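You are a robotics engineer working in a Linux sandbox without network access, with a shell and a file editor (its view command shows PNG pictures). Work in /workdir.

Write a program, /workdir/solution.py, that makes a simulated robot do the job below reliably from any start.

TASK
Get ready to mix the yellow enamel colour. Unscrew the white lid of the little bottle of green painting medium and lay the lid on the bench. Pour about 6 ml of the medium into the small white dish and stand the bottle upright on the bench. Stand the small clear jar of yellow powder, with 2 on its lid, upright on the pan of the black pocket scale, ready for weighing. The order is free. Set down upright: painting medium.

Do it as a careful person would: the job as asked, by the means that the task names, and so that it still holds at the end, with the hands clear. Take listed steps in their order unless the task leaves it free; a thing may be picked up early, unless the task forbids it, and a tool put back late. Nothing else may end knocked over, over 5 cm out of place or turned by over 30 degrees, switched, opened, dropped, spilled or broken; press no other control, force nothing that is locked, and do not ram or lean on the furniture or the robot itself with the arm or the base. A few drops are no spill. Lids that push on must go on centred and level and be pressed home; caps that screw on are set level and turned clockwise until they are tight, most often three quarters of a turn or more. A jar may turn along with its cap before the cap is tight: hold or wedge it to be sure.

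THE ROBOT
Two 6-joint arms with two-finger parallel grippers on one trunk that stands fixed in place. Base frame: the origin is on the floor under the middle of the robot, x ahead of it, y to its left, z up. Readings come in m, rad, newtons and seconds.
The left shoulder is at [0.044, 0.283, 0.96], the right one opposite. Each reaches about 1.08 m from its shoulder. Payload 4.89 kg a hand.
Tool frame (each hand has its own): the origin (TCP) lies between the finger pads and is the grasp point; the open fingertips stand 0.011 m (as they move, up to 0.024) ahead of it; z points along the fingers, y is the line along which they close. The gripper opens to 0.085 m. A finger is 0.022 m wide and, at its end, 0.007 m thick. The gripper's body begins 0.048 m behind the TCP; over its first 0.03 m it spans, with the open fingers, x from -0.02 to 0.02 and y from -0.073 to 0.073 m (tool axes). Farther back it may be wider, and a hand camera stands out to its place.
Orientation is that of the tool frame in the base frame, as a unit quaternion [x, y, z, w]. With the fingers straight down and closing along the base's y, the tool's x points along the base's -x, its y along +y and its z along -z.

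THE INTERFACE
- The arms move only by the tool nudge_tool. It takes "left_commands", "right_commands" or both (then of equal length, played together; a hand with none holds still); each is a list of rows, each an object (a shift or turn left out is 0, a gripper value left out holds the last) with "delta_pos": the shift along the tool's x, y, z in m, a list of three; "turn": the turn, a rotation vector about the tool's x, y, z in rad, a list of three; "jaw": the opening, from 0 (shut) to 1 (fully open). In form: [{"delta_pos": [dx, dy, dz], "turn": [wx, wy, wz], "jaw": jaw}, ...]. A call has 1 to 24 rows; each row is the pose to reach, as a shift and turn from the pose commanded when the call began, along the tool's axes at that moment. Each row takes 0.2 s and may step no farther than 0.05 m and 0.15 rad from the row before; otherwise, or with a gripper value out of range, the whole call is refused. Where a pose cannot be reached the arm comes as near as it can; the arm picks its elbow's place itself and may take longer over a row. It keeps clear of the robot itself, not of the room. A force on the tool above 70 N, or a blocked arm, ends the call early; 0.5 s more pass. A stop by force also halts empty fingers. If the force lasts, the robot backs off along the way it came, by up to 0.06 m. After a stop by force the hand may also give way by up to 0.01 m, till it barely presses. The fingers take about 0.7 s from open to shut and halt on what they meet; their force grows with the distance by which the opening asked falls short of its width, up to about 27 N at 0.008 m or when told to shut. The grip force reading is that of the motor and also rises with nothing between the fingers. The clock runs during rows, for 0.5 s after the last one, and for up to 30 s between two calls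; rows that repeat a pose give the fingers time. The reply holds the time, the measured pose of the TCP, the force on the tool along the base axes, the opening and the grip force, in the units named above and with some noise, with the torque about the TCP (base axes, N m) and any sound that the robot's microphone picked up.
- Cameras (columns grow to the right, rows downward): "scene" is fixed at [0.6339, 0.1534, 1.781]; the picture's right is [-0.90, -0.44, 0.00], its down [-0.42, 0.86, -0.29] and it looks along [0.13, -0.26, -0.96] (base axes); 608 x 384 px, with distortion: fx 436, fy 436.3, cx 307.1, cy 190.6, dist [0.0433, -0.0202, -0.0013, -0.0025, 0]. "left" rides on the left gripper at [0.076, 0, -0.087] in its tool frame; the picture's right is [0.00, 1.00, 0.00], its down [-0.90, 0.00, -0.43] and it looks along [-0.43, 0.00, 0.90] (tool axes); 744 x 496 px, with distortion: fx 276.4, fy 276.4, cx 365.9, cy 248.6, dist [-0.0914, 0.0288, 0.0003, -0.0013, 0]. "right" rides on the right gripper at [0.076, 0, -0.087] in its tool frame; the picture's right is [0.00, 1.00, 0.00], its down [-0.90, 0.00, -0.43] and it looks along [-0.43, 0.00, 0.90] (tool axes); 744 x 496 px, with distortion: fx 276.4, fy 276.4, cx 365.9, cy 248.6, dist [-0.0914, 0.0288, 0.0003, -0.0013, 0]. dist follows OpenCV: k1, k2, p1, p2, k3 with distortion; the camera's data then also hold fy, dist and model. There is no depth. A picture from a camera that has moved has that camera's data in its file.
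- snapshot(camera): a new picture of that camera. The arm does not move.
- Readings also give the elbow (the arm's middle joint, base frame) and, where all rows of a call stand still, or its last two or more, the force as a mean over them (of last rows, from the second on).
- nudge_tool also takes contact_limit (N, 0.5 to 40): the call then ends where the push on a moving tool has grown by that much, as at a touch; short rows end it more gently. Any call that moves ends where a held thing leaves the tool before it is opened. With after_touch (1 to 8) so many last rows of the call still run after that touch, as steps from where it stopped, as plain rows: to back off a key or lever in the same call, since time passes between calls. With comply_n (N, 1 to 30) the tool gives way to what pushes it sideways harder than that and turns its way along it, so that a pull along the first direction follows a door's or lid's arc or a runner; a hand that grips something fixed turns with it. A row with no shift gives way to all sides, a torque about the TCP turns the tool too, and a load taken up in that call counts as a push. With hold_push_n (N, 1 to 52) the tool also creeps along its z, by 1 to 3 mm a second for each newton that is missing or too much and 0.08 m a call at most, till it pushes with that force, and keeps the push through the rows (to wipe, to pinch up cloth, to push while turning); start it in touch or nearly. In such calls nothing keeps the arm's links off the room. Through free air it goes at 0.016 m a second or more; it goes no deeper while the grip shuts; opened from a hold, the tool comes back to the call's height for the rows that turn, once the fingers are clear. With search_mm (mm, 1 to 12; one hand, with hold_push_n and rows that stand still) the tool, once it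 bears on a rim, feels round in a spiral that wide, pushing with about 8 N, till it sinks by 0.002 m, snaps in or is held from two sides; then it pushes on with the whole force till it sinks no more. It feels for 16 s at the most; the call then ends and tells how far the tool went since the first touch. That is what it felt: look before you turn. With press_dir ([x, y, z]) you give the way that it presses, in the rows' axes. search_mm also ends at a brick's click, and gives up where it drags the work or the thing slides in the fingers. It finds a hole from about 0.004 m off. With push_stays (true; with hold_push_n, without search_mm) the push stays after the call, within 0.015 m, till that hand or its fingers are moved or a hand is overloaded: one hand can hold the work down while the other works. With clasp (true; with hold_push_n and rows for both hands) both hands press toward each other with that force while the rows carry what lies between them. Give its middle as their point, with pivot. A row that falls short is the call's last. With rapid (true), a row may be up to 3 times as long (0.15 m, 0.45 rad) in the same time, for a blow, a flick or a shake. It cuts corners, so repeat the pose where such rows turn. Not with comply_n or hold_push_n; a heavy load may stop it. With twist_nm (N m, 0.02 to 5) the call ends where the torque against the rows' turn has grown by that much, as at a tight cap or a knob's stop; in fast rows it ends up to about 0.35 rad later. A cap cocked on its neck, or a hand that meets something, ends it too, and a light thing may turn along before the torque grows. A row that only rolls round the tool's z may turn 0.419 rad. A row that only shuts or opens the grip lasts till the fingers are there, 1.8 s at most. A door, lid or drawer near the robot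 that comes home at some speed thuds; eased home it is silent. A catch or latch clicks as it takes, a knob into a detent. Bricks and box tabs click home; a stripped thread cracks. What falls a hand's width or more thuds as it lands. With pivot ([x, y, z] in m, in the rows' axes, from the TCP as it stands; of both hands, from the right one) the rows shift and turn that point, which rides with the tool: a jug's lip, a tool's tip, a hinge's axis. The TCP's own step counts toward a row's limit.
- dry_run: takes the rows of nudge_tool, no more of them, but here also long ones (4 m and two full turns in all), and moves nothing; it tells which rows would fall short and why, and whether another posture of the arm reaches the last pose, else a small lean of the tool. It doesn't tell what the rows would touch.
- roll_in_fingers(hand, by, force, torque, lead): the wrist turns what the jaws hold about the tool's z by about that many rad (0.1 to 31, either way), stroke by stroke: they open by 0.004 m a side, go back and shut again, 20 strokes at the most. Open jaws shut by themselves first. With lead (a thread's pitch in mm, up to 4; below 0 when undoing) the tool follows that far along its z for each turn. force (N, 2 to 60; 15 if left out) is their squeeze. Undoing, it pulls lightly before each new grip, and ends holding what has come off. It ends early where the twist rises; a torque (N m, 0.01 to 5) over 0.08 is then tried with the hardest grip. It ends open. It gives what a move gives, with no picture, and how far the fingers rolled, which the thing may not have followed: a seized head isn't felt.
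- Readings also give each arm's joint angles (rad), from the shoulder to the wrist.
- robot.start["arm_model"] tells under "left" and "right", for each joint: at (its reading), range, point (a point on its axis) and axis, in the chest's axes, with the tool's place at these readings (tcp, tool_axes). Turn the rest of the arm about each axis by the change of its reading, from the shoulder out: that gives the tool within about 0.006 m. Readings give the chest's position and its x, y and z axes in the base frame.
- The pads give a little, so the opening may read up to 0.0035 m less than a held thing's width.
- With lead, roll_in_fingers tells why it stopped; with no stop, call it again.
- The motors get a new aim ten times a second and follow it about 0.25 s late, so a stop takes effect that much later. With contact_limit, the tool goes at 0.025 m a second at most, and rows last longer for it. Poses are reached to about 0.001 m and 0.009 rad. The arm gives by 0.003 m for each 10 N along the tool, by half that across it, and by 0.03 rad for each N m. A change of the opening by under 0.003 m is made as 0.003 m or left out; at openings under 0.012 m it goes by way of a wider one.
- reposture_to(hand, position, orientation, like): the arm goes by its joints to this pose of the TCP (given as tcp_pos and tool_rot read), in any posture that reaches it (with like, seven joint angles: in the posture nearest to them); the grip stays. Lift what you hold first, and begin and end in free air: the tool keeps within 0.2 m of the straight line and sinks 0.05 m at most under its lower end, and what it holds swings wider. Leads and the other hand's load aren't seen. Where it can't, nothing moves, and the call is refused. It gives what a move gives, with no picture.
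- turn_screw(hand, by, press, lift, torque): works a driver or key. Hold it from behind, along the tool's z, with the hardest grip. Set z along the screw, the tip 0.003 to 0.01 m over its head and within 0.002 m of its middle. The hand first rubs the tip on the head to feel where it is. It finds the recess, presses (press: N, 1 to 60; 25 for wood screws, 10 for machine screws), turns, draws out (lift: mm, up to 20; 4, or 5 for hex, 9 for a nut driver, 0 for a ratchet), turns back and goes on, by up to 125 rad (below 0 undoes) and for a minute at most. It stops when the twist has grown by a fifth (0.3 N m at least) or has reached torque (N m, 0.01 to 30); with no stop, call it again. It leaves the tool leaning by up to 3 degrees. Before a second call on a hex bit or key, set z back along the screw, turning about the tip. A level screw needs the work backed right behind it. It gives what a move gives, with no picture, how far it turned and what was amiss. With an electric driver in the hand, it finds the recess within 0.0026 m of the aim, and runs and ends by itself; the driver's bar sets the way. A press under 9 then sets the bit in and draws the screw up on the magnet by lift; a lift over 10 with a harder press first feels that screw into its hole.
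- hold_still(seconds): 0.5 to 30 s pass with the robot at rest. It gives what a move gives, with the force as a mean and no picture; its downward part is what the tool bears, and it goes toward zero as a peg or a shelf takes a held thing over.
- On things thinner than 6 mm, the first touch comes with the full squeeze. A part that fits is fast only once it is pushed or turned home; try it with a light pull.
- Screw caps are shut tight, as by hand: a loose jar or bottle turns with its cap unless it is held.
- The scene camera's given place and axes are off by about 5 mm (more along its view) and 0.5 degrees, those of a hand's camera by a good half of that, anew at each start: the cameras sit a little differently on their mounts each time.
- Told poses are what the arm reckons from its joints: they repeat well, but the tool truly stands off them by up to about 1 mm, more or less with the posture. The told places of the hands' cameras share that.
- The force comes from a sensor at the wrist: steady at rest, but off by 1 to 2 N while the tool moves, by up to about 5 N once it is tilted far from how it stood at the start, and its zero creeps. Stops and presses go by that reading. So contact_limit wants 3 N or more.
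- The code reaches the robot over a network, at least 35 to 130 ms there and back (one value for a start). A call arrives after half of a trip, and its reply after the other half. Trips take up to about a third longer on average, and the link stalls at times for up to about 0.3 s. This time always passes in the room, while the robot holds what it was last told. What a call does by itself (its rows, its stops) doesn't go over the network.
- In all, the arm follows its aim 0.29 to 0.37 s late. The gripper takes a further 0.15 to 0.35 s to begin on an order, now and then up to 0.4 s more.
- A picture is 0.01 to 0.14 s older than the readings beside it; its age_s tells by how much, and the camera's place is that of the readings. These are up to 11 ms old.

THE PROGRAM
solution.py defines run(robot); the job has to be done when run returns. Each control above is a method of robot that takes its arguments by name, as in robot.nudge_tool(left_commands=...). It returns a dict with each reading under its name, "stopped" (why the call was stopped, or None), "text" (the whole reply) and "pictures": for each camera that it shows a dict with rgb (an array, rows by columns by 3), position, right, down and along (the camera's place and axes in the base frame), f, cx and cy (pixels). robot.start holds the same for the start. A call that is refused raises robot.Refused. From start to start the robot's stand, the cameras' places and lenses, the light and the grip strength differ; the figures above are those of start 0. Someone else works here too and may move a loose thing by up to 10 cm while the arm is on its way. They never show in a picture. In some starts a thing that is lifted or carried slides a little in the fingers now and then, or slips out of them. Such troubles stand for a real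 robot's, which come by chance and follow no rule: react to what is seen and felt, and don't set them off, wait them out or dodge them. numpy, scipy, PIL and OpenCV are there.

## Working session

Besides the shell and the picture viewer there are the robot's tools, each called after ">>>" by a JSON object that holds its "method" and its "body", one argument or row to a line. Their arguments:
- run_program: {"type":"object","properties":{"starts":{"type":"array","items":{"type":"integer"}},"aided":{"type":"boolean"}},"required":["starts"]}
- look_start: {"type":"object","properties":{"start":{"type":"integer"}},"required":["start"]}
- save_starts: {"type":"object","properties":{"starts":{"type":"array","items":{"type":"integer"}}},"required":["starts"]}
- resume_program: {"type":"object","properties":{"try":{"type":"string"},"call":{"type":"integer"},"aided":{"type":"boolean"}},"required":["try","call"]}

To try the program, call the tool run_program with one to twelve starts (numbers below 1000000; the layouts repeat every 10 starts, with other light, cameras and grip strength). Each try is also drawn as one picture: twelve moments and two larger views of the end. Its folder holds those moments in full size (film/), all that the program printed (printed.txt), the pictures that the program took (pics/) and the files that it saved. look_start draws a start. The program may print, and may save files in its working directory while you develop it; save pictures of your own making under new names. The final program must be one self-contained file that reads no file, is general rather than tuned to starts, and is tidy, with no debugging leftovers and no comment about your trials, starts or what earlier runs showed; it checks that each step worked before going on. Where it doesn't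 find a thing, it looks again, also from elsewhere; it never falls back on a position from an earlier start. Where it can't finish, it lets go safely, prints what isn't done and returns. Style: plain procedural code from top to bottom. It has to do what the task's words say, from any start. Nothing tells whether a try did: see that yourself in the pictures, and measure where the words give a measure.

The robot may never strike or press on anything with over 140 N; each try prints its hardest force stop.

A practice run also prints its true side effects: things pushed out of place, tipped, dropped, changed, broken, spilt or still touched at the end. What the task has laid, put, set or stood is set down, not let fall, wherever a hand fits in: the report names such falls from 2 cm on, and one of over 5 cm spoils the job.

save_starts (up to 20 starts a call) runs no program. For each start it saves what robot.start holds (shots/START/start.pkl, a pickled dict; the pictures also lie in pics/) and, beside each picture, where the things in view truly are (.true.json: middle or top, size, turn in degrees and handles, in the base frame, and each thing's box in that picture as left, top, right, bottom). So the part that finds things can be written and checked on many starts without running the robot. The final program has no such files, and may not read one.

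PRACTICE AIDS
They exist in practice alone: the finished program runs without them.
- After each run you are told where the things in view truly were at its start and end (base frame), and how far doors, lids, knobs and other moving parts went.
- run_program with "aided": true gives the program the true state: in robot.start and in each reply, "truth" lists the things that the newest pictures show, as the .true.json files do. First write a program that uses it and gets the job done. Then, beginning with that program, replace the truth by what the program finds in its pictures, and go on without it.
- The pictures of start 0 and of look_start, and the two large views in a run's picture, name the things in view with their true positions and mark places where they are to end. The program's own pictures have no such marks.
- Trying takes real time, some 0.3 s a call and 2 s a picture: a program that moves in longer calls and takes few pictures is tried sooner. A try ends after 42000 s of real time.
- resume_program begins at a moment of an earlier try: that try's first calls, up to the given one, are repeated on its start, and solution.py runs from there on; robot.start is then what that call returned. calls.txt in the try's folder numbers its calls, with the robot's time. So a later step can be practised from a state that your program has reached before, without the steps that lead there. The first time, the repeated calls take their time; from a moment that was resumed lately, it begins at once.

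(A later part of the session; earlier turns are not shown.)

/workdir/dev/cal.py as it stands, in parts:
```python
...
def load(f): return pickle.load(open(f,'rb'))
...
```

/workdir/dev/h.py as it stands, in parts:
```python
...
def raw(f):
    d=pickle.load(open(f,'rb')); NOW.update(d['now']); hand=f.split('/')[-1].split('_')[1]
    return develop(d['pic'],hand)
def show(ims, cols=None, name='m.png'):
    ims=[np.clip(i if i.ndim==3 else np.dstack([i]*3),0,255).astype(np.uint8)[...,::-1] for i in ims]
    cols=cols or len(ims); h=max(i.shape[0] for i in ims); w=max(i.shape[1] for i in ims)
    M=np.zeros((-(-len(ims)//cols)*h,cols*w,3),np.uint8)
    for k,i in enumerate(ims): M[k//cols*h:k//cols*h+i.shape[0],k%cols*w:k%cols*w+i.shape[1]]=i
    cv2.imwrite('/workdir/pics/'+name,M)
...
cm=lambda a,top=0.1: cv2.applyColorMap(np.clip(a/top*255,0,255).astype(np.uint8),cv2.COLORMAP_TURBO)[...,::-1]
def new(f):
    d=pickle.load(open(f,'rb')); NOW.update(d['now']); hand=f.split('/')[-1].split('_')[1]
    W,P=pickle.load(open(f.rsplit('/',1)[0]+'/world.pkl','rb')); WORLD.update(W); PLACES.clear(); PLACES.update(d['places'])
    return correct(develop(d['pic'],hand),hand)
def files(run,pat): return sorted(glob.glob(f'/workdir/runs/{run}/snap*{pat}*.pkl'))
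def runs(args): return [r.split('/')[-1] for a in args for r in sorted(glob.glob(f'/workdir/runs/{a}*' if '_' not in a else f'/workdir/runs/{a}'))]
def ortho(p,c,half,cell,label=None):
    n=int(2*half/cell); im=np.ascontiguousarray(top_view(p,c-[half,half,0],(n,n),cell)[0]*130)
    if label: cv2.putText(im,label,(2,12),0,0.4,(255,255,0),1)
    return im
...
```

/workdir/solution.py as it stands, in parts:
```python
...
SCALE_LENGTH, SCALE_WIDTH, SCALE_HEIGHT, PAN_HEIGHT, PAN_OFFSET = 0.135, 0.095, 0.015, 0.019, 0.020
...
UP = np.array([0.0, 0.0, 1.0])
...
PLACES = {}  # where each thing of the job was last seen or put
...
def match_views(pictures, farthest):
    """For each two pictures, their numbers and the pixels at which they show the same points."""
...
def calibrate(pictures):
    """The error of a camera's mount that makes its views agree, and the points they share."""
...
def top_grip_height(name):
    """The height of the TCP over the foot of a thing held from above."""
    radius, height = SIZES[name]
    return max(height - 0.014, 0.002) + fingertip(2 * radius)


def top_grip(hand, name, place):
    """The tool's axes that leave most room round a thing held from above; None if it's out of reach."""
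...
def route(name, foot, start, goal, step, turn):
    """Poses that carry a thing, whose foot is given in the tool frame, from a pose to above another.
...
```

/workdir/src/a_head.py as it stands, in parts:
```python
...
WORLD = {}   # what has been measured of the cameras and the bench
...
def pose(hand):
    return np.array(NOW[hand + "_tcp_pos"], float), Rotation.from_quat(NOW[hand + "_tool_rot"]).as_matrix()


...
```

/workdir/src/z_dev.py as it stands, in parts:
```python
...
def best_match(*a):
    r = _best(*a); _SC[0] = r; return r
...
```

```bash
cd /workdir; cat src/g_task.py src/z_dev.py; cat dev/h.py; cat dev/x1.py; cat dev/mkexp.py
```

```text
# ---------------------------------------------------------------- looking round

def look_round(robot, hand, shift):
    """Uncorrected pictures of the bench from several sides, after which the hand rests."""
    pictures = []
    for x, y, height, heading, lean in LOOKOUTS:
        position = np.array([x, y * SIDE[hand], WORLD["bench"] + height]) + shift
        travel(robot, hand, position, tool_axes(SIDE[hand] * math.radians(heading), math.radians(lean)))
        pictures.append(snapshot(robot, hand))
    park(robot, hand)
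    return pictures


def survey(robot):
    """Calibrates the hands' cameras, finds the bench and the things of the job, and maps the rest."""
    first = [develop(shot, camera) for camera, shot in robot.start["pictures"].items()]
    shared = [crossing(first[i], here, first[j], there)[0] for i, here, j, there in match_views(first, 1.3)]
    rough = np.vstack(shared)[:, 2]
    WORLD["bench"] = max(rough, key=lambda height: np.exp(-((rough - height) / 0.03) ** 2).sum())
    pictures, heights = [], []
    park(robot, "left")
    for hand in ("right", "left"):
        views = look_round(robot, hand, np.zeros(3))
        WORLD[hand + " mount"], points = calibrate(views)
        colours = np.vstack([view["rgb"][view["clear"]][::20] for view in views])
        colours = colours[colours.mean(1) > np.percentile(colours.mean(1), 40)]
        WORLD[hand + " cast"] = np.median(colours / colours[:, 1:2], 0)
        pictures += [correct(view, hand) for view in views]
        heights.extend(points[:, 2])
    WORLD["bench"] = np.percentile(heights, 15)
    middle = np.array([0.75, 0.0, WORLD["bench"]])
    for shift in ([0.05, 0.07, 0], [-0.05, -0.07, 0], None):
        missing = [name for name in ("pan", "jar", "bottle", "dish")
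                   if name not in PLACES and not spot(name, pictures, middle, 0.5)]
        if not missing:
            break
        if shift is None:
            raise RuntimeError("nowhere to be seen: " + ", ".join(missing))
        pictures = [correct(view, hand) for hand in SIDE for view in look_round(robot, hand, shift)]
    rise = max(np.arange(-0.005, 0.0051, 0.0005), key=lambda rise: sum(
        best_match(name, pictures, PLACES[name] + rise * UP, 0.003, 0.0005)[0] for name in ("bottle", "dish")))
    WORLD["bench"] += rise
    for place in PLACES.values():
        place[2] = WORLD["bench"]
    WORLD["grid"] = np.dstack(np.meshgrid(np.arange(0.42, 1.08, MAP_CELL), np.arange(-0.54, 0.54, MAP_CELL),
                                          [WORLD["bench"]], indexing="ij"))
    map_bench(pictures)


def viewpoints(hand, place):
    """Poses from which a hand's camera sees a place from different sides."""
    home = rest_position(hand) * [0, 1, 0] - place
    for swing, lean in ((0, -0.15), (1.1, 0), (-1.1, 0), (0, 0.3), (0.5, -0.6), (-0.5, -0.6), (0, -0.8)):
        axes = tool_axes(math.atan2(home[1], home[0]) + swing, lean)
        position = place - 0.125 / math.cos(lean) * axes[:, 2] - 0.02 * axes[:, 0] * LEVEL
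        if reachable(hand, position, axes):
            yield position, axes


def find(robot, hand, name):
    """Looks for a thing where it was, then all round that place. Gives the last picture, or None."""
    pictures = []
    for position, axes in viewpoints(hand, PLACES[name]):
        travel(robot, hand, position, axes)
        pictures.append(look(robot, hand))
        if spot(name, pictures[-1:], PLACES[name], 0.012):
            return pictures[-1]
        if len(pictures) > 1 and spot(name, pictures, at_height(PLACES[name], WORLD["bench"]), 0.18):
            return pictures[-1]
    return None


def must_find(robot, hand, name):
    picture = find(robot, hand, name)
    if picture is None:
        raise RuntimeError(f"the {name} is nowhere to be seen")
    return picture


# ---------------------------------------------------------------- carrying from above

def take_from_above(robot, hand, name):
    """One try at closing a hand round a thing from above. True if it then holds it."""
    radius = SIZES[name][0]
    must_find(robot, hand, name)
    axes = top_grip(hand, name, PLACES[name])
    if axes is None:
        return False
    set_opening(robot, hand, 2 * radius + 0.018)
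    travel(robot, hand, PLACES[name] + (top_grip_height(name) + 0.04) * UP, axes)
    if not still_there(robot, hand, name):
        return False
    if move(robot, hand, PLACES[name] + top_grip_height(name) * UP, axes, contact_limit=6):
        set_opening(robot, hand, 0)
    if holds(hand, radius):
        return True
    set_opening(robot, hand, 2 * radius + 0.018)
    return False


def put_from_above(robot, hand, name, goal):
    """Carries a thing held from above to a place, sets it down and lets go. True if it didn't slip out."""
    radius, raised = SIZES[name][0], top_grip_height(name)
    way = route(name, raised * UP, pose(hand), (goal + raised * UP, top_grip(hand, name, goal)), 0.015, 0.08)
    put = follow(robot, hand, way) and lower(robot, hand, goal[2] + raised, radius)
    PLACES[name] = at_height(pose(hand)[0], goal[2] if apart(pose(hand)[0], goal) < 0.03 else WORLD["bench"])
    if not holds(hand, radius):
        move(robot, hand, pose(hand)[0] + 0.03 * UP)
    set_opening(robot, hand, 2 * radius + 0.018)
    return put


# ---------------------------------------------------------------- the jar

def jar_onto_pan(robot):
    """Stands the jar on the pan, handing it over by way of the bench where one arm can't do both."""
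    near, far = ("left", "right") if PLACES["pan"][1] > 0 else ("right", "left")
    for _ in range(10):
        if top_grip(near, "jar", PLACES["jar"]) is None:
            park(robot, near)
            if take_from_above(robot, far, "jar"):
                relay = next((place for place in free_spots(0.03, PLACES["jar"] * [1, 0, 1], "jar")
                              if all(top_grip(hand, "jar", place) is not None for hand in SIDE)), None)
                if relay is None:
                    raise RuntimeError("there is no room to hand the jar over")
                put_from_above(robot, far, "jar", relay)
            continue
        park(robot, far)
        must_find(robot, near, "pan")
        if top_grip(near, "jar", PLACES["pan"] + PAN_HEIGHT * UP) is None:
            raise RuntimeError("the scale is out of reach")
        if take_from_above(robot, near, "jar") and put_from_above(robot, near, "jar", PLACES["pan"] + PAN_HEIGHT * UP):
            must_find(robot, near, "pan")
            must_find(robot, near, "jar")
            if apart(PLACES["jar"], PLACES["pan"]) < 0.015:
                park(robot, near)
                return
    raise RuntimeError("the jar could not be brought there")


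# ---------------------------------------------------------------- the bottle

def take_bottle(robot):
    """Closes the left hand round the bottle from the side, first moving it where it stands hemmed in."""
    park(robot, "right")
    for _ in range(8):
        must_find(robot, "left", "bottle")
        crowded, heading = side_grip(PLACES["bottle"])
        if crowded > 0.15:
            if take_from_above(robot, "left", "bottle"):
                roomy = next((place for place in free_spots(0.025, PLACES["bottle"], "bottle")[:600:3]
                              if side_grip(place)[0] < 0.05 and top_grip("left", "bottle", place) is not None), None)
                if roomy is None:
                    raise RuntimeError("there is no room to hold the bottle")
                put_from_above(robot, "left", "bottle", roomy)
            continue
        position, axes = side_pose(PLACES["bottle"], heading)
        set_opening(robot, "left", SIDE_OPENING)
        travel(robot, "left", position - STAND_OFF * axes[:, 2], axes)
        if not still_there(robot, "left", "bottle"):
            continue
        position, axes = side_pose(PLACES["bottle"], heading)
        move(robot, "left", position - 0.045 * axes[:, 2], axes)
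        if move(robot, "left", position, axes, contact_limit=6):
            set_opening(robot, "left", 0)
            if holds("left", BOTTLE_RADIUS):
                return heading
        release_bottle(robot)
    raise RuntimeError("the bottle could not be gripped")


def release_bottle(robot):
    set_opening(robot, "left", SIDE_OPENING)
    position, axes = pose("left")
    move(robot, "left", position - STAND_OFF * axes[:, 2], step=0.015)


def unscrew(robot, heading):
    """Turns the lid off stroke by stroke with the right hand, till a light pull lifts it."""
    set_opening(robot, "right", 0.05)
    travel(robot, "right", PLACES["bottle"] + 0.11 * UP + 0.08 * toward(heading), tool_axes(heading))
    move(robot, "right", PLACES["bottle"] + 0.105 * UP)
    over = PLACES["bottle"] + (LID_TOP + 0.013) * UP
    for stroke in range(30):
        move(robot, "right", over, tool_axes(heading - 0.5), step=0.01)
        set_opening(robot, "right", 0)
        if not (holds("right", LID_RADIUS) and holds("left", BOTTLE_RADIUS)):
            raise RuntimeError("the lid could not be gripped")
        over = over + LID_PITCH / (2 * math.pi) * (stroke < 10) * UP
        move(robot, "right", over, tool_axes(heading + 0.5))
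        if stroke >= 4 and move(robot, "right", over + 0.01 * UP, step=0.0007, contact_limit=5):
            return
        set_opening(robot, "right", 0.04)
    raise RuntimeError("the lid does not come off")


def open_bottle(robot):
    """Unscrews the lid and lays it on the bench. The left hand keeps hold of the bottle."""
    heading = take_bottle(robot)
    lane = PLACES["bottle"] + np.linspace(0, 1, 10)[:, None] * (PLACES["dish"] - PLACES["bottle"])
    aside = next((place for place in free_spots(0.026, PLACES["bottle"])
                  if (place - PLACES["bottle"]) @ toward(heading) > 0.08 and apart(lane, place).min() > 0.085
                  and top_grip("right", "lid", place) is not None), None)
    if aside is None:
        raise RuntimeError("there is no room for the lid")
    unscrew(robot, heading)
    move(robot, "right", pose("right")[0] + 0.008 * UP)
    move(robot, "right", pose("right")[0] + 0.03 * toward(heading), step=0.015)
    laid = put_from_above(robot, "right", "lid", aside)
    must_find(robot, "right", "lid")


def carry_bottle(robot, grip, position, axes):
    """Carries the upright bottle to above a pose of the left hand. True if nothing stopped it."""
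    return follow(robot, "left", route("bottle", -grip[0] @ grip[1], pose("left"), (position, axes), 0.01, 0.05))


def pour_once(robot, level, last_tilt):
    """Lifts the bottle, tilts it over the dish and stands it back, still in the hand."""
    standing, upright = pose("left")
    grip = (standing - PLACES["bottle"], upright)
    ready = max(tilt_for(level) - math.radians(12), math.radians(5))
    tilts = np.concatenate([np.linspace(0, ready, 16), np.linspace(ready, last_tilt, math.ceil((last_tilt - ready) / 0.1) + 1)[1:]])
    poses = plan_pour(grip, tilts, tilt_for(level))
    if carry_bottle(robot, grip, *poses[0]) and follow(robot, "left", line(pose("left"), poses[0], 0.01) + poses[1:16]):
        follow(robot, "left", poses[16:] + poses[-1:] * 7 + poses[:15:-1])
        follow(robot, "left", poses[15::-1])
    if not (holds("left", BOTTLE_RADIUS) and carry_bottle(robot, grip, standing, upright)
            and lower(robot, "left", standing[2], BOTTLE_RADIUS)):
        raise RuntimeError("the bottle slipped from the hand")


def pour_dose(robot):
    """Pours the dose, reckoned by the fall of the level in the bottle and checked in the dish."""
    per_height = 1e6 * math.pi * BORE_RADIUS ** 2
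    full = level = fill_level(robot)
    if full is None:
        raise RuntimeError("no medium shows in the bottle")
    wanted = full - DOSE / per_height
    tilt = tilt_for(wanted)
    must_find(robot, "right", "dish")
    for _ in range(4):
        park(robot, "right")
        pour_once(robot, level, tilt)
        level = fill_level(robot)
        pool = pool_volume(must_find(robot, "right", "dish"))
        poured = (full - level) * per_height
        print(f"level {full*1000:.1f} -> {level*1000:.1f} tilt {math.degrees(tilt):.1f} poured {poured:.2f} pool {pool:.2f}")
        if poured > DOSE - 0.8:
            return
        tilt += tilt_for(wanted) - tilt_for(level)
    raise RuntimeError("too little medium has come out")


def stand_bottle(robot):
    release_bottle(robot)
    if fill_level(robot) is None:
        raise RuntimeError("the bottle is not seen standing")
    park(robot, "right")
    park(robot, "left")


def run(robot):
    note(robot.start)
    survey(robot)
    jar_onto_pan(robot)
    open_bottle(robot)
    pour_dose(robot)
    stand_bottle(robot)


# ================= development wrapper =================
import pickle, sys, traceback
_LAST = {}
_note, _snapshot, _run, _follow, _spot = note, snapshot, run, follow, spot
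def _where():
    return '>'.join(f.name for f in traceback.extract_stack() if f.name in globals() and f.name not in ('run', 'note', '_where', 'snapshot', 'look', 'follow', 'spot'))
def note(r):
    _note(r)
    if r.get('stopped') and 'as much as was asked' not in r['stopped']: print('  STOP', r.get('t'), _where(), r['stopped'])
    for l in r.get('text', '').splitlines():
        if 'sound' in l or 'heard' in l: print('  SOUND', r.get('t'), l)
    for t in r.get('truth') or []:
        n = t['name']
        if n == 'jar lid' or (n.endswith('bottle lid') and holds('left', BOTTLE_RADIUS) and apart(np.array(t['centre']), PLACES['bottle']) < 0.004): continue
        c = np.array(t.get('centre', t.get('top')))
        near = [h for h in SIDE if np.linalg.norm(pose(h)[0] - c) < 0.04 and NOW[h + '_finger_force'] > 5 and 'scale' not in n and 'dish' not in n]
        rel = ((c - pose(near[0])[0]) @ pose(near[0])[1] * 1000) if near else c * 1000
        o = _LAST.get(n)
        if o is None: _LAST[n] = (near, rel)
        elif o[0] != near or abs(rel - o[1]).max() > 1.9:
            print('  TRUTH', NOW['t'], _where(), '|', n, c, 'tilt', t.get('tilt'), 'yaw', t.get('yaw'), near, rel.round(1) if near else '')
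            _LAST[n] = (near, rel)
    return r
_N = []
def snapshot(robot, hand):
    p = _snapshot(robot, hand)
    tag = '-'.join(_where().split('>')[-3:]).replace('_', '')
    pickle.dump({'pic': NOW['pictures'][hand], 'now': {k: v for k, v in NOW.items() if k != 'pictures'}, 'places': dict(PLACES), 'world': {k: v for k, v in WORLD.items() if k not in ('grid', 'bare', 'tall')}}, open(f'snap{len(_N):03d}_{hand}_{tag}.pkl', 'wb'))
    _N.append(1)
    return p
_best = best_match
_SC = [0]
def best_match(*a):
    r = _best(*a); _SC[0] = r; return r
def spot(name, pictures, middle, reach):
    ok = _spot(name, pictures, middle, reach)
    print(NOW['t'], f'#{len(_N) - 1}', name, 'OK' if ok else 'NO', f'{_SC[0][0]:.2f}', _SC[0][1].round(4), len(pictures), reach)
    return ok
def run(robot):
    try:
        _run(robot)
    except Exception:
        print(traceback.format_exc()[-700:])
    pickle.dump((WORLD, PLACES), open('world.pkl', 'wb'))
    print('END', NOW['t'], '.' * 2000)
# harness: loads src/*.py into this namespace
import glob, pickle, sys, time
for _f in sorted(glob.glob('/workdir/src/[a-y]_*.py')): exec(compile(open(_f).read(), _f, 'exec'))
np.set_printoptions(precision=4, suppress=True, linewidth=170)
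OFF={0:[0.1,0,0],1:[0,0,0],2:[0.05,0.05,0]}
def off(s): return np.array(OFF[s%10%3])
def raw(f):
    d=pickle.load(open(f,'rb')); NOW.update(d['now']); hand=f.split('/')[-1].split('_')[1]
    return develop(d['pic'],hand)
def show(ims, cols=None, name='m.png'):
    ims=[np.clip(i if i.ndim==3 else np.dstack([i]*3),0,255).astype(np.uint8)[...,::-1] for i in ims]
    cols=cols or len(ims); h=max(i.shape[0] for i in ims); w=max(i.shape[1] for i in ims)
    M=np.zeros((-(-len(ims)//cols)*h,cols*w,3),np.uint8)
    for k,i in enumerate(ims): M[k//cols*h:k//cols*h+i.shape[0],k%cols*w:k%cols*w+i.shape[1]]=i
    cv2.imwrite('/workdir/pics/'+name,M)
def mkgrid():
    X,Y=np.meshgrid(np.arange(0.42,1.08,MAP_CELL),np.arange(-0.54,0.54,MAP_CELL),indexing='ij'); WORLD['grid']=np.dstack([X,Y,0*X+0.8]); WORLD['bench']=0.8
FIX=pickle.load(open('/workdir/dev/fix2.pkl','rb'))
def old(s,hand,tag):
    out=[]
    for f in sorted(glob.glob(f'/workdir/runs/008_start{s}/*{hand}_{tag}.pkl')):
        p=remount(raw(f),FIX[s,hand])
        v,ok=top_view(p,np.array([0.6,-0.4,0.8])+off(s),(100,400),0.002)
        p['rgb']=p['rgb']/np.median(v[ok],0); out.append(p)
    return out
cm=lambda a,top=0.1: cv2.applyColorMap(np.clip(a/top*255,0,255).astype(np.uint8),cv2.COLORMAP_TURBO)[...,::-1]
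def new(f):
    d=pickle.load(open(f,'rb')); NOW.update(d['now']); hand=f.split('/')[-1].split('_')[1]
    W,P=pickle.load(open(f.rsplit('/',1)[0]+'/world.pkl','rb')); WORLD.update(W); PLACES.clear(); PLACES.update(d['places'])
    return correct(develop(d['pic'],hand),hand)
def files(run,pat): return sorted(glob.glob(f'/workdir/runs/{run}/snap*{pat}*.pkl'))
def runs(args): return [r.split('/')[-1] for a in args for r in sorted(glob.glob(f'/workdir/runs/{a}*' if '_' not in a else f'/workdir/runs/{a}'))]
def ortho(p,c,half,cell,label=None):
    n=int(2*half/cell); im=np.ascontiguousarray(top_view(p,c-[half,half,0],(n,n),cell)[0]*130)
    if label: cv2.putText(im,label,(2,12),0,0.4,(255,255,0),1)
    return im
def crop(p,c,w,h,z,label=None):
    u,v=project(p,c).astype(int); im=cv2.resize(p['rgb'][max(v-h,0):v+h,max(u-w,0):u+w]*130,None,fx=z,fy=z,interpolation=2)
    if label: cv2.putText(im,label,(2,12),0,0.4,(255,255,0),1)
    return im
FILM = 0; GAP = 0.003; HOLD = 7; RAPID = False; BACK = 5; SPIN = 0
def _run(robot):
    note(robot.start)
    D = PLACES['dish'] = np.array([t['centre'] for t in NOW['truth'] if t['name'] == 'white mixing dish'][0]) - 0.01 * UP
    full = fill_level(robot)
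    standing, upright = pose('left'); grip = (standing - PLACES['bottle'], upright)
    heading = math.atan2(upright[1, 2], upright[0, 2]); h = toward(heading)
    lip = BOTTLE_HEIGHT * UP + BOTTLE_RADIUS * h
    yaw = turned(math.radians(SPIN) * UP)
    def at(deg):
        th = math.radians(deg); s = np.interp(deg, *S) / 1000 - 0.05 * max(math.sin(math.radians(A0)) - math.sin(th), 0)
        Q = turned(np.cross(UP, h) * th)
        along = min(0.05, max(0.0255 + s, 0) / max(math.sin(th), 1e-3))
        z = max(0.02 + along * math.cos(th) + GAP, 0.05 * math.cos(th) + GAP, 0.05 * math.cos(th) + np.interp(deg, [0, 35], [0.012, 0]))
        return D + s * h + UP * z + Q @ (yaw @ grip[0] - lip), Q @ yaw @ upright
    if FILM: travel(robot, 'right', D + [-0.055, -0.045, 0.06], tool_axes(math.radians(50), math.radians(62)))
    carry_bottle(robot, grip, *at(0))
    follow(robot, 'left', line(pose('left'), at(0), 0.01) + [at(a) for a in np.linspace(0, A0, 9)[1:]])
    follow(robot, 'left', [at(a) for a in ROWS] + [at(ROWS[-1])] * HOLD + [at(a) for a in np.linspace(ROWS[-1], A0, BACK + 1)[1:]], **({'rapid': True} if RAPID else {}))
    for k in range(FILM): snapshot(robot, 'right'); print(NOW['t'], end=' ')
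    follow(robot, 'left', [at(a) for a in np.linspace(A0, 0, 9)[1:]])
    carry_bottle(robot, grip, standing, upright); lower(robot, 'left', standing[2], BOTTLE_RADIUS)
    PLACES['bottle'] = pose('left')[0] - pose('left')[1] @ (grip[0] @ upright)
    level = fill_level(robot)
    travel(robot, 'right', D + [0.0, -0.035, 0.06], tool_axes(math.radians(90), math.radians(25)))
    note(robot.hold_still(seconds=0.5)); p = look(robot, 'right'); spot('dish', [p], D, 0.012)
    print(f'level {full*1000:.1f} -> {level*1000:.1f} poured {(full-level)*490.9:.2f} pool {pool_volume(p):.2f}')
#!/usr/bin/env python3
# mkexp.py run expfile "assignments"
import sys, glob, base64, zlib, pickle
W,P=pickle.load(open(f'/workdir/runs/{sys.argv[1]}/world.pkl','rb'))
s=''.join(open(f).read() for f in sorted(glob.glob('/workdir/src/[a-z]_*.py')))
s+=f"\nimport base64, zlib\n_W,_P=pickle.loads(zlib.decompress(base64.b64decode({base64.b64encode(zlib.compress(pickle.dumps((W,P))))!r})))\nWORLD.update(_W); PLACES.update(_P)\n"
m=pickle.load(open(sorted(glob.glob(f'/workdir/runs/{sys.argv[1]}/snap*'))[0],'rb'))['now']['arm_model']
s+=f"NOW['arm_model']={m!r}\n"+open(sys.argv[2]).read()+'\n'+(sys.argv[3] if len(sys.argv)>3 else '')+'\n'
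open('/workdir/solution.py','w').write(s.replace("'.' * 2000","''"))
```

View /workdir/start0/pics/000_scene.png

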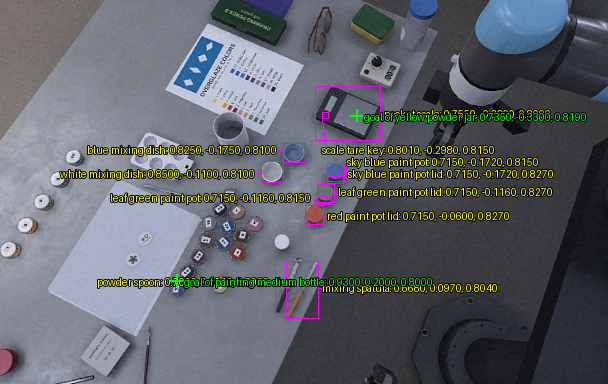

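```bash
cd /workdir; ls runs | tail -30; ls runs/014_start9 runs/014_start14; cat runs/014_start9/printed.txt | cut -c1-250 | head -40; cat runs/014_start14/printed.txt | cut -c1-250; nproc
```

```text
004_start1
005_start1
006_start1
007_start1
008_start0
008_start2
008_start3
008_start4
009_start2
010_start2
011_start2
012_start2
013_start5
013_start6
013_start7
014_start10
014_start11
014_start12
014_start13
014_start14
014_start15
014_start8
014_start9
015_start14
016_start14
017_start14
018_start14
019_start14
020_start14
021_start14
runs/014_start14:
calls.txt
film
film.png
pics
printed.txt
snap000_right_survey-lookround.pkl
snap001_right_survey-lookround.pkl
snap002_right_survey-lookround.pkl
snap003_right_survey-lookround.pkl
snap004_right_survey-lookround.pkl
snap005_right_survey-lookround.pkl
snap006_left_survey-lookround.pkl
snap007_left_survey-lookround.pkl
snap008_left_survey-lookround.pkl
snap009_left_survey-lookround.pkl
snap010_left_survey-lookround.pkl
snap011_left_survey-lookround.pkl
snap012_right_jarontopan-mustfind-find.pkl
snap013_right_takefromabove-mustfind-find.pkl
snap014_right_jarontopan-takefromabove-stillthere.pkl
snap015_right_jarontopan-mustfind-find.pkl
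snap016_right_jarontopan-mustfind-find.pkl
snap017_right_jarontopan-mustfind-find.pkl
snap018_left_takebottle-mustfind-find.pkl
snap019_left_openbottle-takebottle-stillthere.pkl
snap020_right_openbottle-mustfind-find.pkl
snap021_left_pourdose-filllevel.pkl
snap022_right_pourdose-mustfind-find.pkl
snap023_left_pourdose-filllevel.pkl
snap024_right_pourdose-mustfind-find.pkl
snap025_left_standbottle-filllevel.pkl
solution.py
world.pkl

runs/014_start9:
calls.txt
film
film.png
pics
printed.txt
snap000_right_survey-lookround.pkl
snap001_right_survey-lookround.pkl
snap002_right_survey-lookround.pkl
snap003_right_survey-lookround.pkl
snap004_right_survey-lookround.pkl
snap005_right_survey-lookround.pkl
snap006_left_survey-lookround.pkl
snap007_left_survey-lookround.pkl
snap008_left_survey-lookround.pkl
snap009_left_survey-lookround.pkl
snap010_left_survey-lookround.pkl
snap011_left_survey-lookround.pkl
snap012_left_survey-lookround.pkl
snap013_left_survey-lookround.pkl
snap014_left_survey-lookround.pkl
snap015_left_survey-lookround.pkl
snap016_left_survey-lookround.pkl
snap017_left_survey-lookround.pkl
snap018_right_survey-lookround.pkl
snap019_right_survey-lookround.pkl
snap020_right_survey-lookround.pkl
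snap021_right_survey-lookround.pkl
snap022_right_survey-lookround.pkl
solution.py
world.pkl
47.5 #11 pan OK 0.61 [ 0.732 -0.328  0.802] 12 0.5
47.5 #11 jar OK 0.36 [0.8285 0.164  0.802 ] 12 0.5
47.5 #11 bottle NO 0.55 [0.7495 0.0285 0.802 ] 12 0.5
47.5 #11 dish OK 0.75 [ 0.849  -0.1105  0.802 ] 12 0.5
.radians(lean)))
    ~~~~~~^^^^^^^^^^^^^^^^^^^^^^^^^^^^^^^^^^^^^^^^^^^^^^^^^^^^^^^^^^^^^^^^^^^^^^^^^^^^^^^^^^^^^^^^^^
  File "solution.py", line 655, in travel
    if not follow(robot, hand, path(corners)):
           ~~~~~~^^^^^^^^^^^^^^^^^^^^^^^^^^^^
  File "solution.py", line 639, in follow
    if note(robot.nudge_tool(**{hand + "_commands": rows}, **options))["stopped"]:
            ~~~~~~~~~~~~~~~~^^^^^^^^^^^^^^^^^^^^^^^^^^^^^^^^^^^^^^^^^
           ~~~~~~~~~~~~^^
Refused: row 1 steps farther than a row can; nothing moved

END 92.0 .................................................................................................................................................................................................................................................
48.2 #11 pan OK 0.58 [ 0.634  -0.33    0.8002] 12 0.5
48.2 #11 jar OK 0.51 [0.7315 0.165  0.8002] 12 0.5
48.2 #11 bottle OK 0.78 [0.651  0.0285 0.8002] 12 0.5
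48.2 #11 dish OK 0.87 [ 0.751  -0.112   0.8002] 12 0.5
66.6 #12 pan OK 0.60 [ 0.632  -0.332   0.8002] 1 0.012
71.2 #13 jar OK 0.75 [0.7285 0.1635 0.8002] 1 0.012
75.4 #14 jar OK 0.72 [0.727  0.166  0.8002] 1 0.012
  TRUTH 79.8 jar_onto_pan>take_from_above>set_opening | yellow powder jar [0.731 0.167 0.809] tilt 0 yaw -90.0 ['right'] [-4.3  0.6 17.8]
  TRUTH 85.3 jar_onto_pan>put_from_above | pink powder jar [0.727 0.013 0.809] tilt 0 yaw -94.0 [] 
  TRUTH 94.8 jar_onto_pan>put_from_above>set_opening | yellow powder jar [ 0.638 -0.332  0.828] tilt 0 yaw -89.0 [] 
96.7 #15 pan NO 0.27 [ 0.634  -0.332   0.8002] 1 0.012
100.2 #16 pan OK 0.67 [ 0.63   -0.332   0.8002] 1 0.012
103.9 #17 jar OK 0.71 [ 0.6366 -0.3334  0.8192] 1 0.012
  TRUTH 110.2 open_bottle>take_bottle>must_find>find>travel | maroon powder jar [0.745 0.046 0.809] tilt 0 yaw -95.0 [] 
  TRUTH 110.2 open_bottle>take_bottle>must_find>find>travel | red powder jar [0.737 0.082 0.809] tilt 0 yaw -82.0 [] 
110.2 #18 bottle OK 0.86 [0.6505 0.029  0.8002] 1 0.012
  TRUTH 117.3 open_bottle>take_bottle>travel | violet blue powder jar [0.774 0.083 0.809] tilt 0 yaw -83.0 [] 
117.3 #19 bottle OK 0.86 [0.65   0.0305 0.8002] 1 0.012
  TRUTH 122.6 open_bottle>take_bottle>set_opening | painting medium bottle [0.65  0.03  0.825] tilt 0 yaw -90.0 ['left'] [ 5.2 -0.2 12.8]
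  TRUTH 189.5 open_bottle>move | painting medium bottle lid [0.647 0.    0.869] tilt 0 yaw -49.0 ['right'] [ 1.1  0.3 16.8]
  TRUTH 202.5 open_bottle>put_from_above>set_opening | painting medium bottle lid [ 0.661 -0.135  0.805] tilt 0 yaw -163.0 [] 
204.7 #20 lid OK 0.89 [ 0.6613 -0.1362  0.8002] 1 0.012
208.2 #22 dish OK 0.90 [ 0.751  -0.111   0.8002] 1 0.012
248.4 #24 dish OK 0.77 [ 0.751  -0.1115  0.8002] 1 0.012
level 40.8 -> 28.9 tilt 63.2 poured 5.84 pool 4.02
  TRUTH 250.0 stand_bottle>release_bottle>set_opening | painting medium bottle [0.65  0.03  0.825] tilt 0 yaw -90.0 [] 
END 261.7 ................................................................................................................................................................................................................................................
2
```

```bash
cd /workdir; sed -n 28,60p runs/014_start14/calls.txt | cut -c1-220; cat > dev/v5.py <<'E'
exec(open('/workdir/dev/h.py').read())
r='014_start14'
ims=[]
for k in ['013','014','018']:
    f=files(r,k)[0]; p=new(f)
    print(k, pose(f.split('_')[-2])[0])
    ims.append(ortho(p,np.array([0.74,0.09,0.818]),0.12,0.0006,k))
t=WORLD['tall']; g=WORLD['grid']
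i0=int((0.62-0.42)/0.003); j0=int((-0.03+0.54)/0.003)
ims.append(cv2.resize(cm(t[i0:i0+80,j0:j0+80],0.04),(400,400),interpolation=0))
show(ims,2)
E
python3 dev/v5.py
```

```text
28 66.6 s nudge_tool
29 66.7 s snapshot
30 71.2 s nudge_tool
31 71.4 s snapshot
32 72.9 s nudge_tool
33 75.4 s nudge_tool
34 75.5 s snapshot
35 77.8 s nudge_tool
36 79.8 s nudge_tool
37 85.3 s nudge_tool
38 89.6 s nudge_tool
39 93.6 s nudge_tool
40 94.8 s nudge_tool
41 96.7 s nudge_tool
42 96.8 s snapshot
43 100.2 s nudge_tool
44 100.5 s snapshot
45 103.9 s nudge_tool
46 104.0 s snapshot
47 106.5 s nudge_tool
48 110.2 s nudge_tool
49 110.3 s snapshot
50 111.8 s nudge_tool
51 117.3 s nudge_tool
52 117.4 s snapshot
53 118.3 s nudge_tool
54 120.8 s nudge_tool
55 122.6 s nudge_tool
56 123.9 s nudge_tool
57 127.6 s nudge_tool
58 128.8 s nudge_tool
59 130.5 s nudge_tool
60 132.6 s nudge_tool
013 [0.7326 0.1652 0.9263]
014 [0.7287 0.1633 0.8661]
018 [0.6515 0.0282 0.9256]
```

View /workdir/pics/m.png

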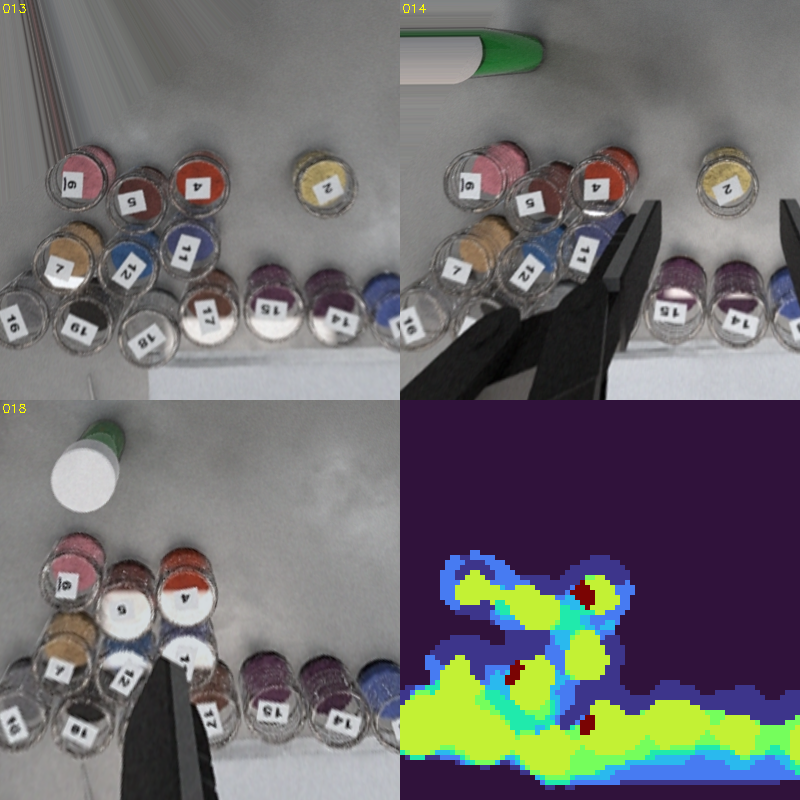

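```bash
cd /workdir; cat > dev/v5.py <<'E'
exec(open('/workdir/dev/h.py').read())
r='014_start14'
p=new(files(r,'014')[0]); PLACES['jar']=np.array([0.727,0.166,0.8002])
axes=top_grip('right','jar',PLACES['jar']); raised=top_grip_height('jar')
goal=PLACES['pan']+PAN_HEIGHT*UP
way=route('jar',raised*UP,(PLACES['jar']+raised*UP,axes),(goal+raised*UP,top_grip('right','jar',goal)),0.015,0.08)
for q,a in way: print((q-raised*UP-0.8*UP).round(3), end=' ')
E
python3 dev/v5.py; diff runs/014_start14/solution.py <(cat src/[a-z]_*.py)
```

```text
[0.727 0.166 0.012] [0.718 0.167 0.012] [0.708 0.168 0.012] [0.706 0.153 0.012] [0.704 0.139 0.014] [0.701 0.124 0.014] [0.699 0.109 0.014] [0.697 0.094 0.014] [0.695 0.08  0.02 ] [0.694 0.075 0.035] [0.693 0.07  0.05 ] [0.692 0.065 0.064] [0.69  0.05  0.064] [0.688 0.036 0.064] [0.686 0.021 0.064] [0.683 0.006 0.064] [ 0.681 -0.008  0.064] [ 0.679 -0.023  0.064] [ 0.677 -0.038  0.06 ] [ 0.676 -0.045  0.05 ] [ 0.674 -0.053  0.04 ] [ 0.673 -0.06   0.03 ] [ 0.672 -0.067  0.02 ] [ 0.67  -0.082  0.012] [ 0.668 -0.097  0.014] [ 0.666 -0.111  0.014] [ 0.664 -0.119  0.026] [ 0.663 -0.126  0.038] [ 0.661 -0.141  0.038] [ 0.659 -0.156  0.038] [ 0.657 -0.17   0.038] [ 0.654 -0.185  0.038] [ 0.652 -0.2    0.038] [ 0.65  -0.214  0.038] [ 0.648 -0.229  0.038] [ 0.645 -0.244  0.034] [ 0.643 -0.258  0.034] [ 0.641 -0.273  0.034] [ 0.639 -0.288  0.034] [ 0.636 -0.303  0.034] [ 0.634 -0.317  0.034] [ 0.632 -0.332  0.034] 
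```

```bash
cd /workdir; for i in 15 16 17 18 19 20 21; do tail -1 runs/0${i}_start14/solution.py; grep level runs/0${i}_start14/printed.txt | cut -c1-200; done; grep -H "^level" runs/01[34]*/printed.txt; cat > dev/v6.py <<'E'
exec(open('/workdir/dev/h.py').read())
for r in runs(['013','014']):
    W,P=pickle.load(open(f'/workdir/runs/{r}/world.pkl','rb'))
    out=[]
    for hand in ('right','left'):
        views=[raw(f) for f in files(r,hand+'_survey')[:6]]
        pairs=match_views(views,0.55)
        e,pts=calibrate(views)
        out.append(f"{hand} n={sum(len(p[1]) for p in pairs)} in={len(pts)} e={(e*1000).round(1)} z15={np.percentile(pts[:,2],15):.4f}")
    print(r, ' | '.join(out), round(W['bench'],4))
E
python3 dev/v6.py
```

```text
S=([0,90],[-10,-10]); A0=33; ROWS=[48,63]; RAPID=True; FILM=15
level 40.7 -> 28.3 poured 6.09 pool 5.28
S=([0,90],[-18,-18]); GAP=0.002; A0=35; ROWS=[49,63]; RAPID=True
level 40.6 -> 31.2 poured 4.61 pool 0.00
S=([0,90],[-18,-18]); GAP=0.002; A0=35; ROWS=list(np.linspace(37,63,17))
level 40.6 -> 29.8 poured 5.30 pool 4.79
S=([0,90],[-13,-13]); GAP=0.002; A0=38; ROWS=[63]; RAPID=True
level 40.6 -> 29.7 poured 5.35 pool 5.28
S=([0,90],[-13,-13]); GAP=0.006; A0=38.5; ROWS=[64]; RAPID=True; HOLD=4; BACK=3
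level 40.6 -> 32.7 poured 3.88 pool 4.17
S=([0,90],[-17,-17]); GAP=0.006; A0=38.5; ROWS=[64]; RAPID=True; HOLD=4; BACK=3
level 40.6 -> 32.2 poured 4.12 pool 4.79
S=([0,90],[-8,-8]); GAP=0.006; A0=38.5; ROWS=[64]; RAPID=True; HOLD=4; BACK=3
level 40.6 -> 33.4 poured 3.53 pool 4.32
runs/013_start5/printed.txt:level 40.3 -> 28.6 tilt 63.7 poured 5.74 pool 4.95
runs/013_start6/printed.txt:level 39.4 -> 27.7 tilt 64.6 poured 5.74 pool 5.12
runs/013_start7/printed.txt:level 40.8 -> 27.5 tilt 63.2 poured 6.53 pool 5.28
runs/014_start10/printed.txt:level 40.6 -> 29.7 tilt 63.4 poured 5.35 pool 4.17
runs/014_start11/printed.txt:level 39.9 -> 27.8 tilt 64.1 poured 5.94 pool 4.95
runs/014_start12/printed.txt:level 38.7 -> 25.6 tilt 65.2 poured 6.43 pool 6.66
runs/014_start13/printed.txt:level 40.7 -> 18.6 tilt 63.3 poured 10.85 pool 6.48
runs/014_start14/printed.txt:level 40.8 -> 28.9 tilt 63.2 poured 5.84 pool 4.02
runs/014_start15/printed.txt:level 39.6 -> 27.8 tilt 64.4 poured 5.79 pool 5.96
runs/014_start8/printed.txt:level 39.7 -> 24.7 tilt 64.3 poured 7.36 pool 5.45
013_start5 right n=618 in=350 e=[ 1.6  4.5  0.5  0.1 -0.2  0.7] z15=0.8001 | left n=713 in=500 e=[ 1.1 -0.7  1.8  5.4  5.  -1.5] z15=0.8028 0.8007
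013_start6 right n=475 in=298 e=[ 1.  -3.1 -1.7  0.2 -0.3 -2.9] z15=0.7995 | left n=577 in=330 e=[ 0.6 -1.8 -1.9 -1.5 -4.7  2.3] z15=0.8025 0.7993
013_start7 right n=1107 in=708 e=[-0.2 -0.5  0.5  0.9  0.2  5.1] z15=0.7995 | left n=664 in=450 e=[-0.7 -0.8  2.8  5.5 -1.5  3.6] z15=0.8100 0.8003
014_start10 right n=513 in=295 e=[ 1.2  1.5 -6.6 -2.9  0.5  3.1] z15=0.7994 | left n=446 in=279 e=[-1.5  0.2 -4.4 -7.5  4.4  3.5] z15=0.8012 0.7993
014_start11 right n=927 in=602 e=[ 1.4  1.7  1.5 -2.3  3.5 -0.8] z15=0.7995 | left n=613 in=452 e=[-3.  -0.2 -0.8  0.3 -0.8  2. ] z15=0.8059 0.8001
014_start12 right n=573 in=342 e=[-3.   0.8 -4.7  5.1  1.2  3. ] z15=0.7999 | left n=798 in=566 e=[ 0.7 -1.  -3.  -4.3 -1.5 -0.7] z15=0.8042 0.7998
014_start13 right n=489 in=292 e=[-2.3 -1.7 -1.3  0.6  5.6  1. ] z15=0.8004 | left n=618 in=405 e=[ 0.1  2.8  2.9  4.2  3.3 -2.9] z15=0.8052 0.8006
014_start14 right n=881 in=563 e=[ 1.9 -2.8  5.4  1.3  5.4 -3.3] z15=0.7995 | left n=566 in=391 e=[-1.7  0.   0.6 -0.2 -2.5  1.6] z15=0.8075 0.8002
014_start15 right n=383 in=240 e=[ 0.3 -0.6  2.5 -0.7  2.6 -1.8] z15=0.7975 | left n=648 in=477 e=[ 0.1  1.3 -3.  -1.   0.8 -0.4] z15=0.8044 0.7993
014_start8 right n=570 in=319 e=[ 1.9 -1.4  0.1 -0.9  7.3  4.8] z15=0.7983 | left n=562 in=400 e=[-2.4  0.2  1.1 -2.7 -4.5  4.9] z15=0.8023 0.799
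014_start9 right n=410 in=249 e=[-1.2  3.   2.6 -3.6 -4.6 -3.7] z15=0.8006 | left n=587 in=372 e=[ 1.2  3.5  0.  -0.9 -0.9 -0.3] z15=0.8035 0.802
```

```bash
cd /workdir; cat > dev/v5.py <<'E'
exec(open('/workdir/dev/h.py').read())
r='014_start9'
ps=[new(f) for f in files(r,'survey')[:12]]
B=np.array([0.75,0.03,0.8])
ims=[]
for k,p in enumerate(ps):
    s,pl=best_match('bottle',[p],B,0.008,0.0005); s2,pl2=best_match('dish',[p],np.array([0.85,-0.11,0.8]),0.008,0.0005); s3,pl3=best_match('jar',[p],np.array([0.831,0.167,0.8]),0.008,0.0005)
    print(k,round(s,2),((pl-B)*1000).round(1),round(s2,2),((pl2-[0.85,-0.11,0.8])*1000).round(1),round(s3,2),((pl3-[0.831,0.167,0.8])*1000).round(1))
    ims.append(ortho(p,B+0.052*UP,0.04,0.0006,str(k)))
for k,p in enumerate(ps): ims.append(ortho(p,np.array([0.831,0.167,0.809]),0.04,0.0006,str(k)))
for dz in (-0.002,0,0.002): print(dz,[best_match(n,ps,c+dz*UP,0.008,0.0005)[0].round(2) for n,c in (('bottle',B),('jar',np.array([0.831,0.167,0.8])))])
show(ims,6)
E
python3 dev/v5.py
```

```text
0 0.76 [-1. -3.  0.] 0.73 [-0.5 -1.5  0. ] 0.49 [-2.5 -7.5  0. ]
1 0.79 [ 0. -2.  0.] 0.87 [-0.5 -1.   0. ] 0.75 [-3.5 -7.   0. ]
2 0.81 [-0.5 -1.5  0. ] 0.87 [-0.5 -0.5  0. ] 0.73 [-3.5 -7.   0. ]
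3 0.0 [-7.5 -2.5  0. ] 0.91 [-0.5 -1.   0. ] 0.0 [-7.5 -2.5  0. ]
4 0.78 [ 0.  -2.5  0. ] 0.89 [-0.5 -1.   0. ] 0.62 [-1.  -7.5  0. ]
5 0.72 [ 0.  -2.5  0. ] 0.87 [-0.5 -1.   0. ] 0.71 [-1.  -7.5  0. ]
6 0.79 [0. 0. 0.] 0.77 [ 0.5 -0.5  0. ] 0.63 [-7.5  1.5  0. ]
7 0.82 [ 0.  -0.5  0. ] 0.84 [ 0.5 -0.5  0. ] 0.77 [-1.  0.  0.]
8 0.83 [ 0.  -0.5  0. ] 0.79 [ 0.  -0.5  0. ] 0.77 [-6.5 -1.5  0. ]
9 0.83 [0. 0. 0.] -0.0 [-7.5 -2.5  0. ] 0.93 [0. 0. 0.]
10 0.82 [ 0.  -0.5  0. ] 0.88 [ 0.  -0.5  0. ] 0.91 [0.5 0.  0. ]
11 0.8 [ 0.  -0.5  0. ] 0.85 [ 0.  -0.5  0. ] 0.79 [-1.5 -0.5  0. ]
-0.002 [np.float32(0.79), np.float32(0.54)]
0 [np.float32(0.75), np.float32(0.45)]
0.002 [np.float32(0.55), np.float32(0.36)]
```

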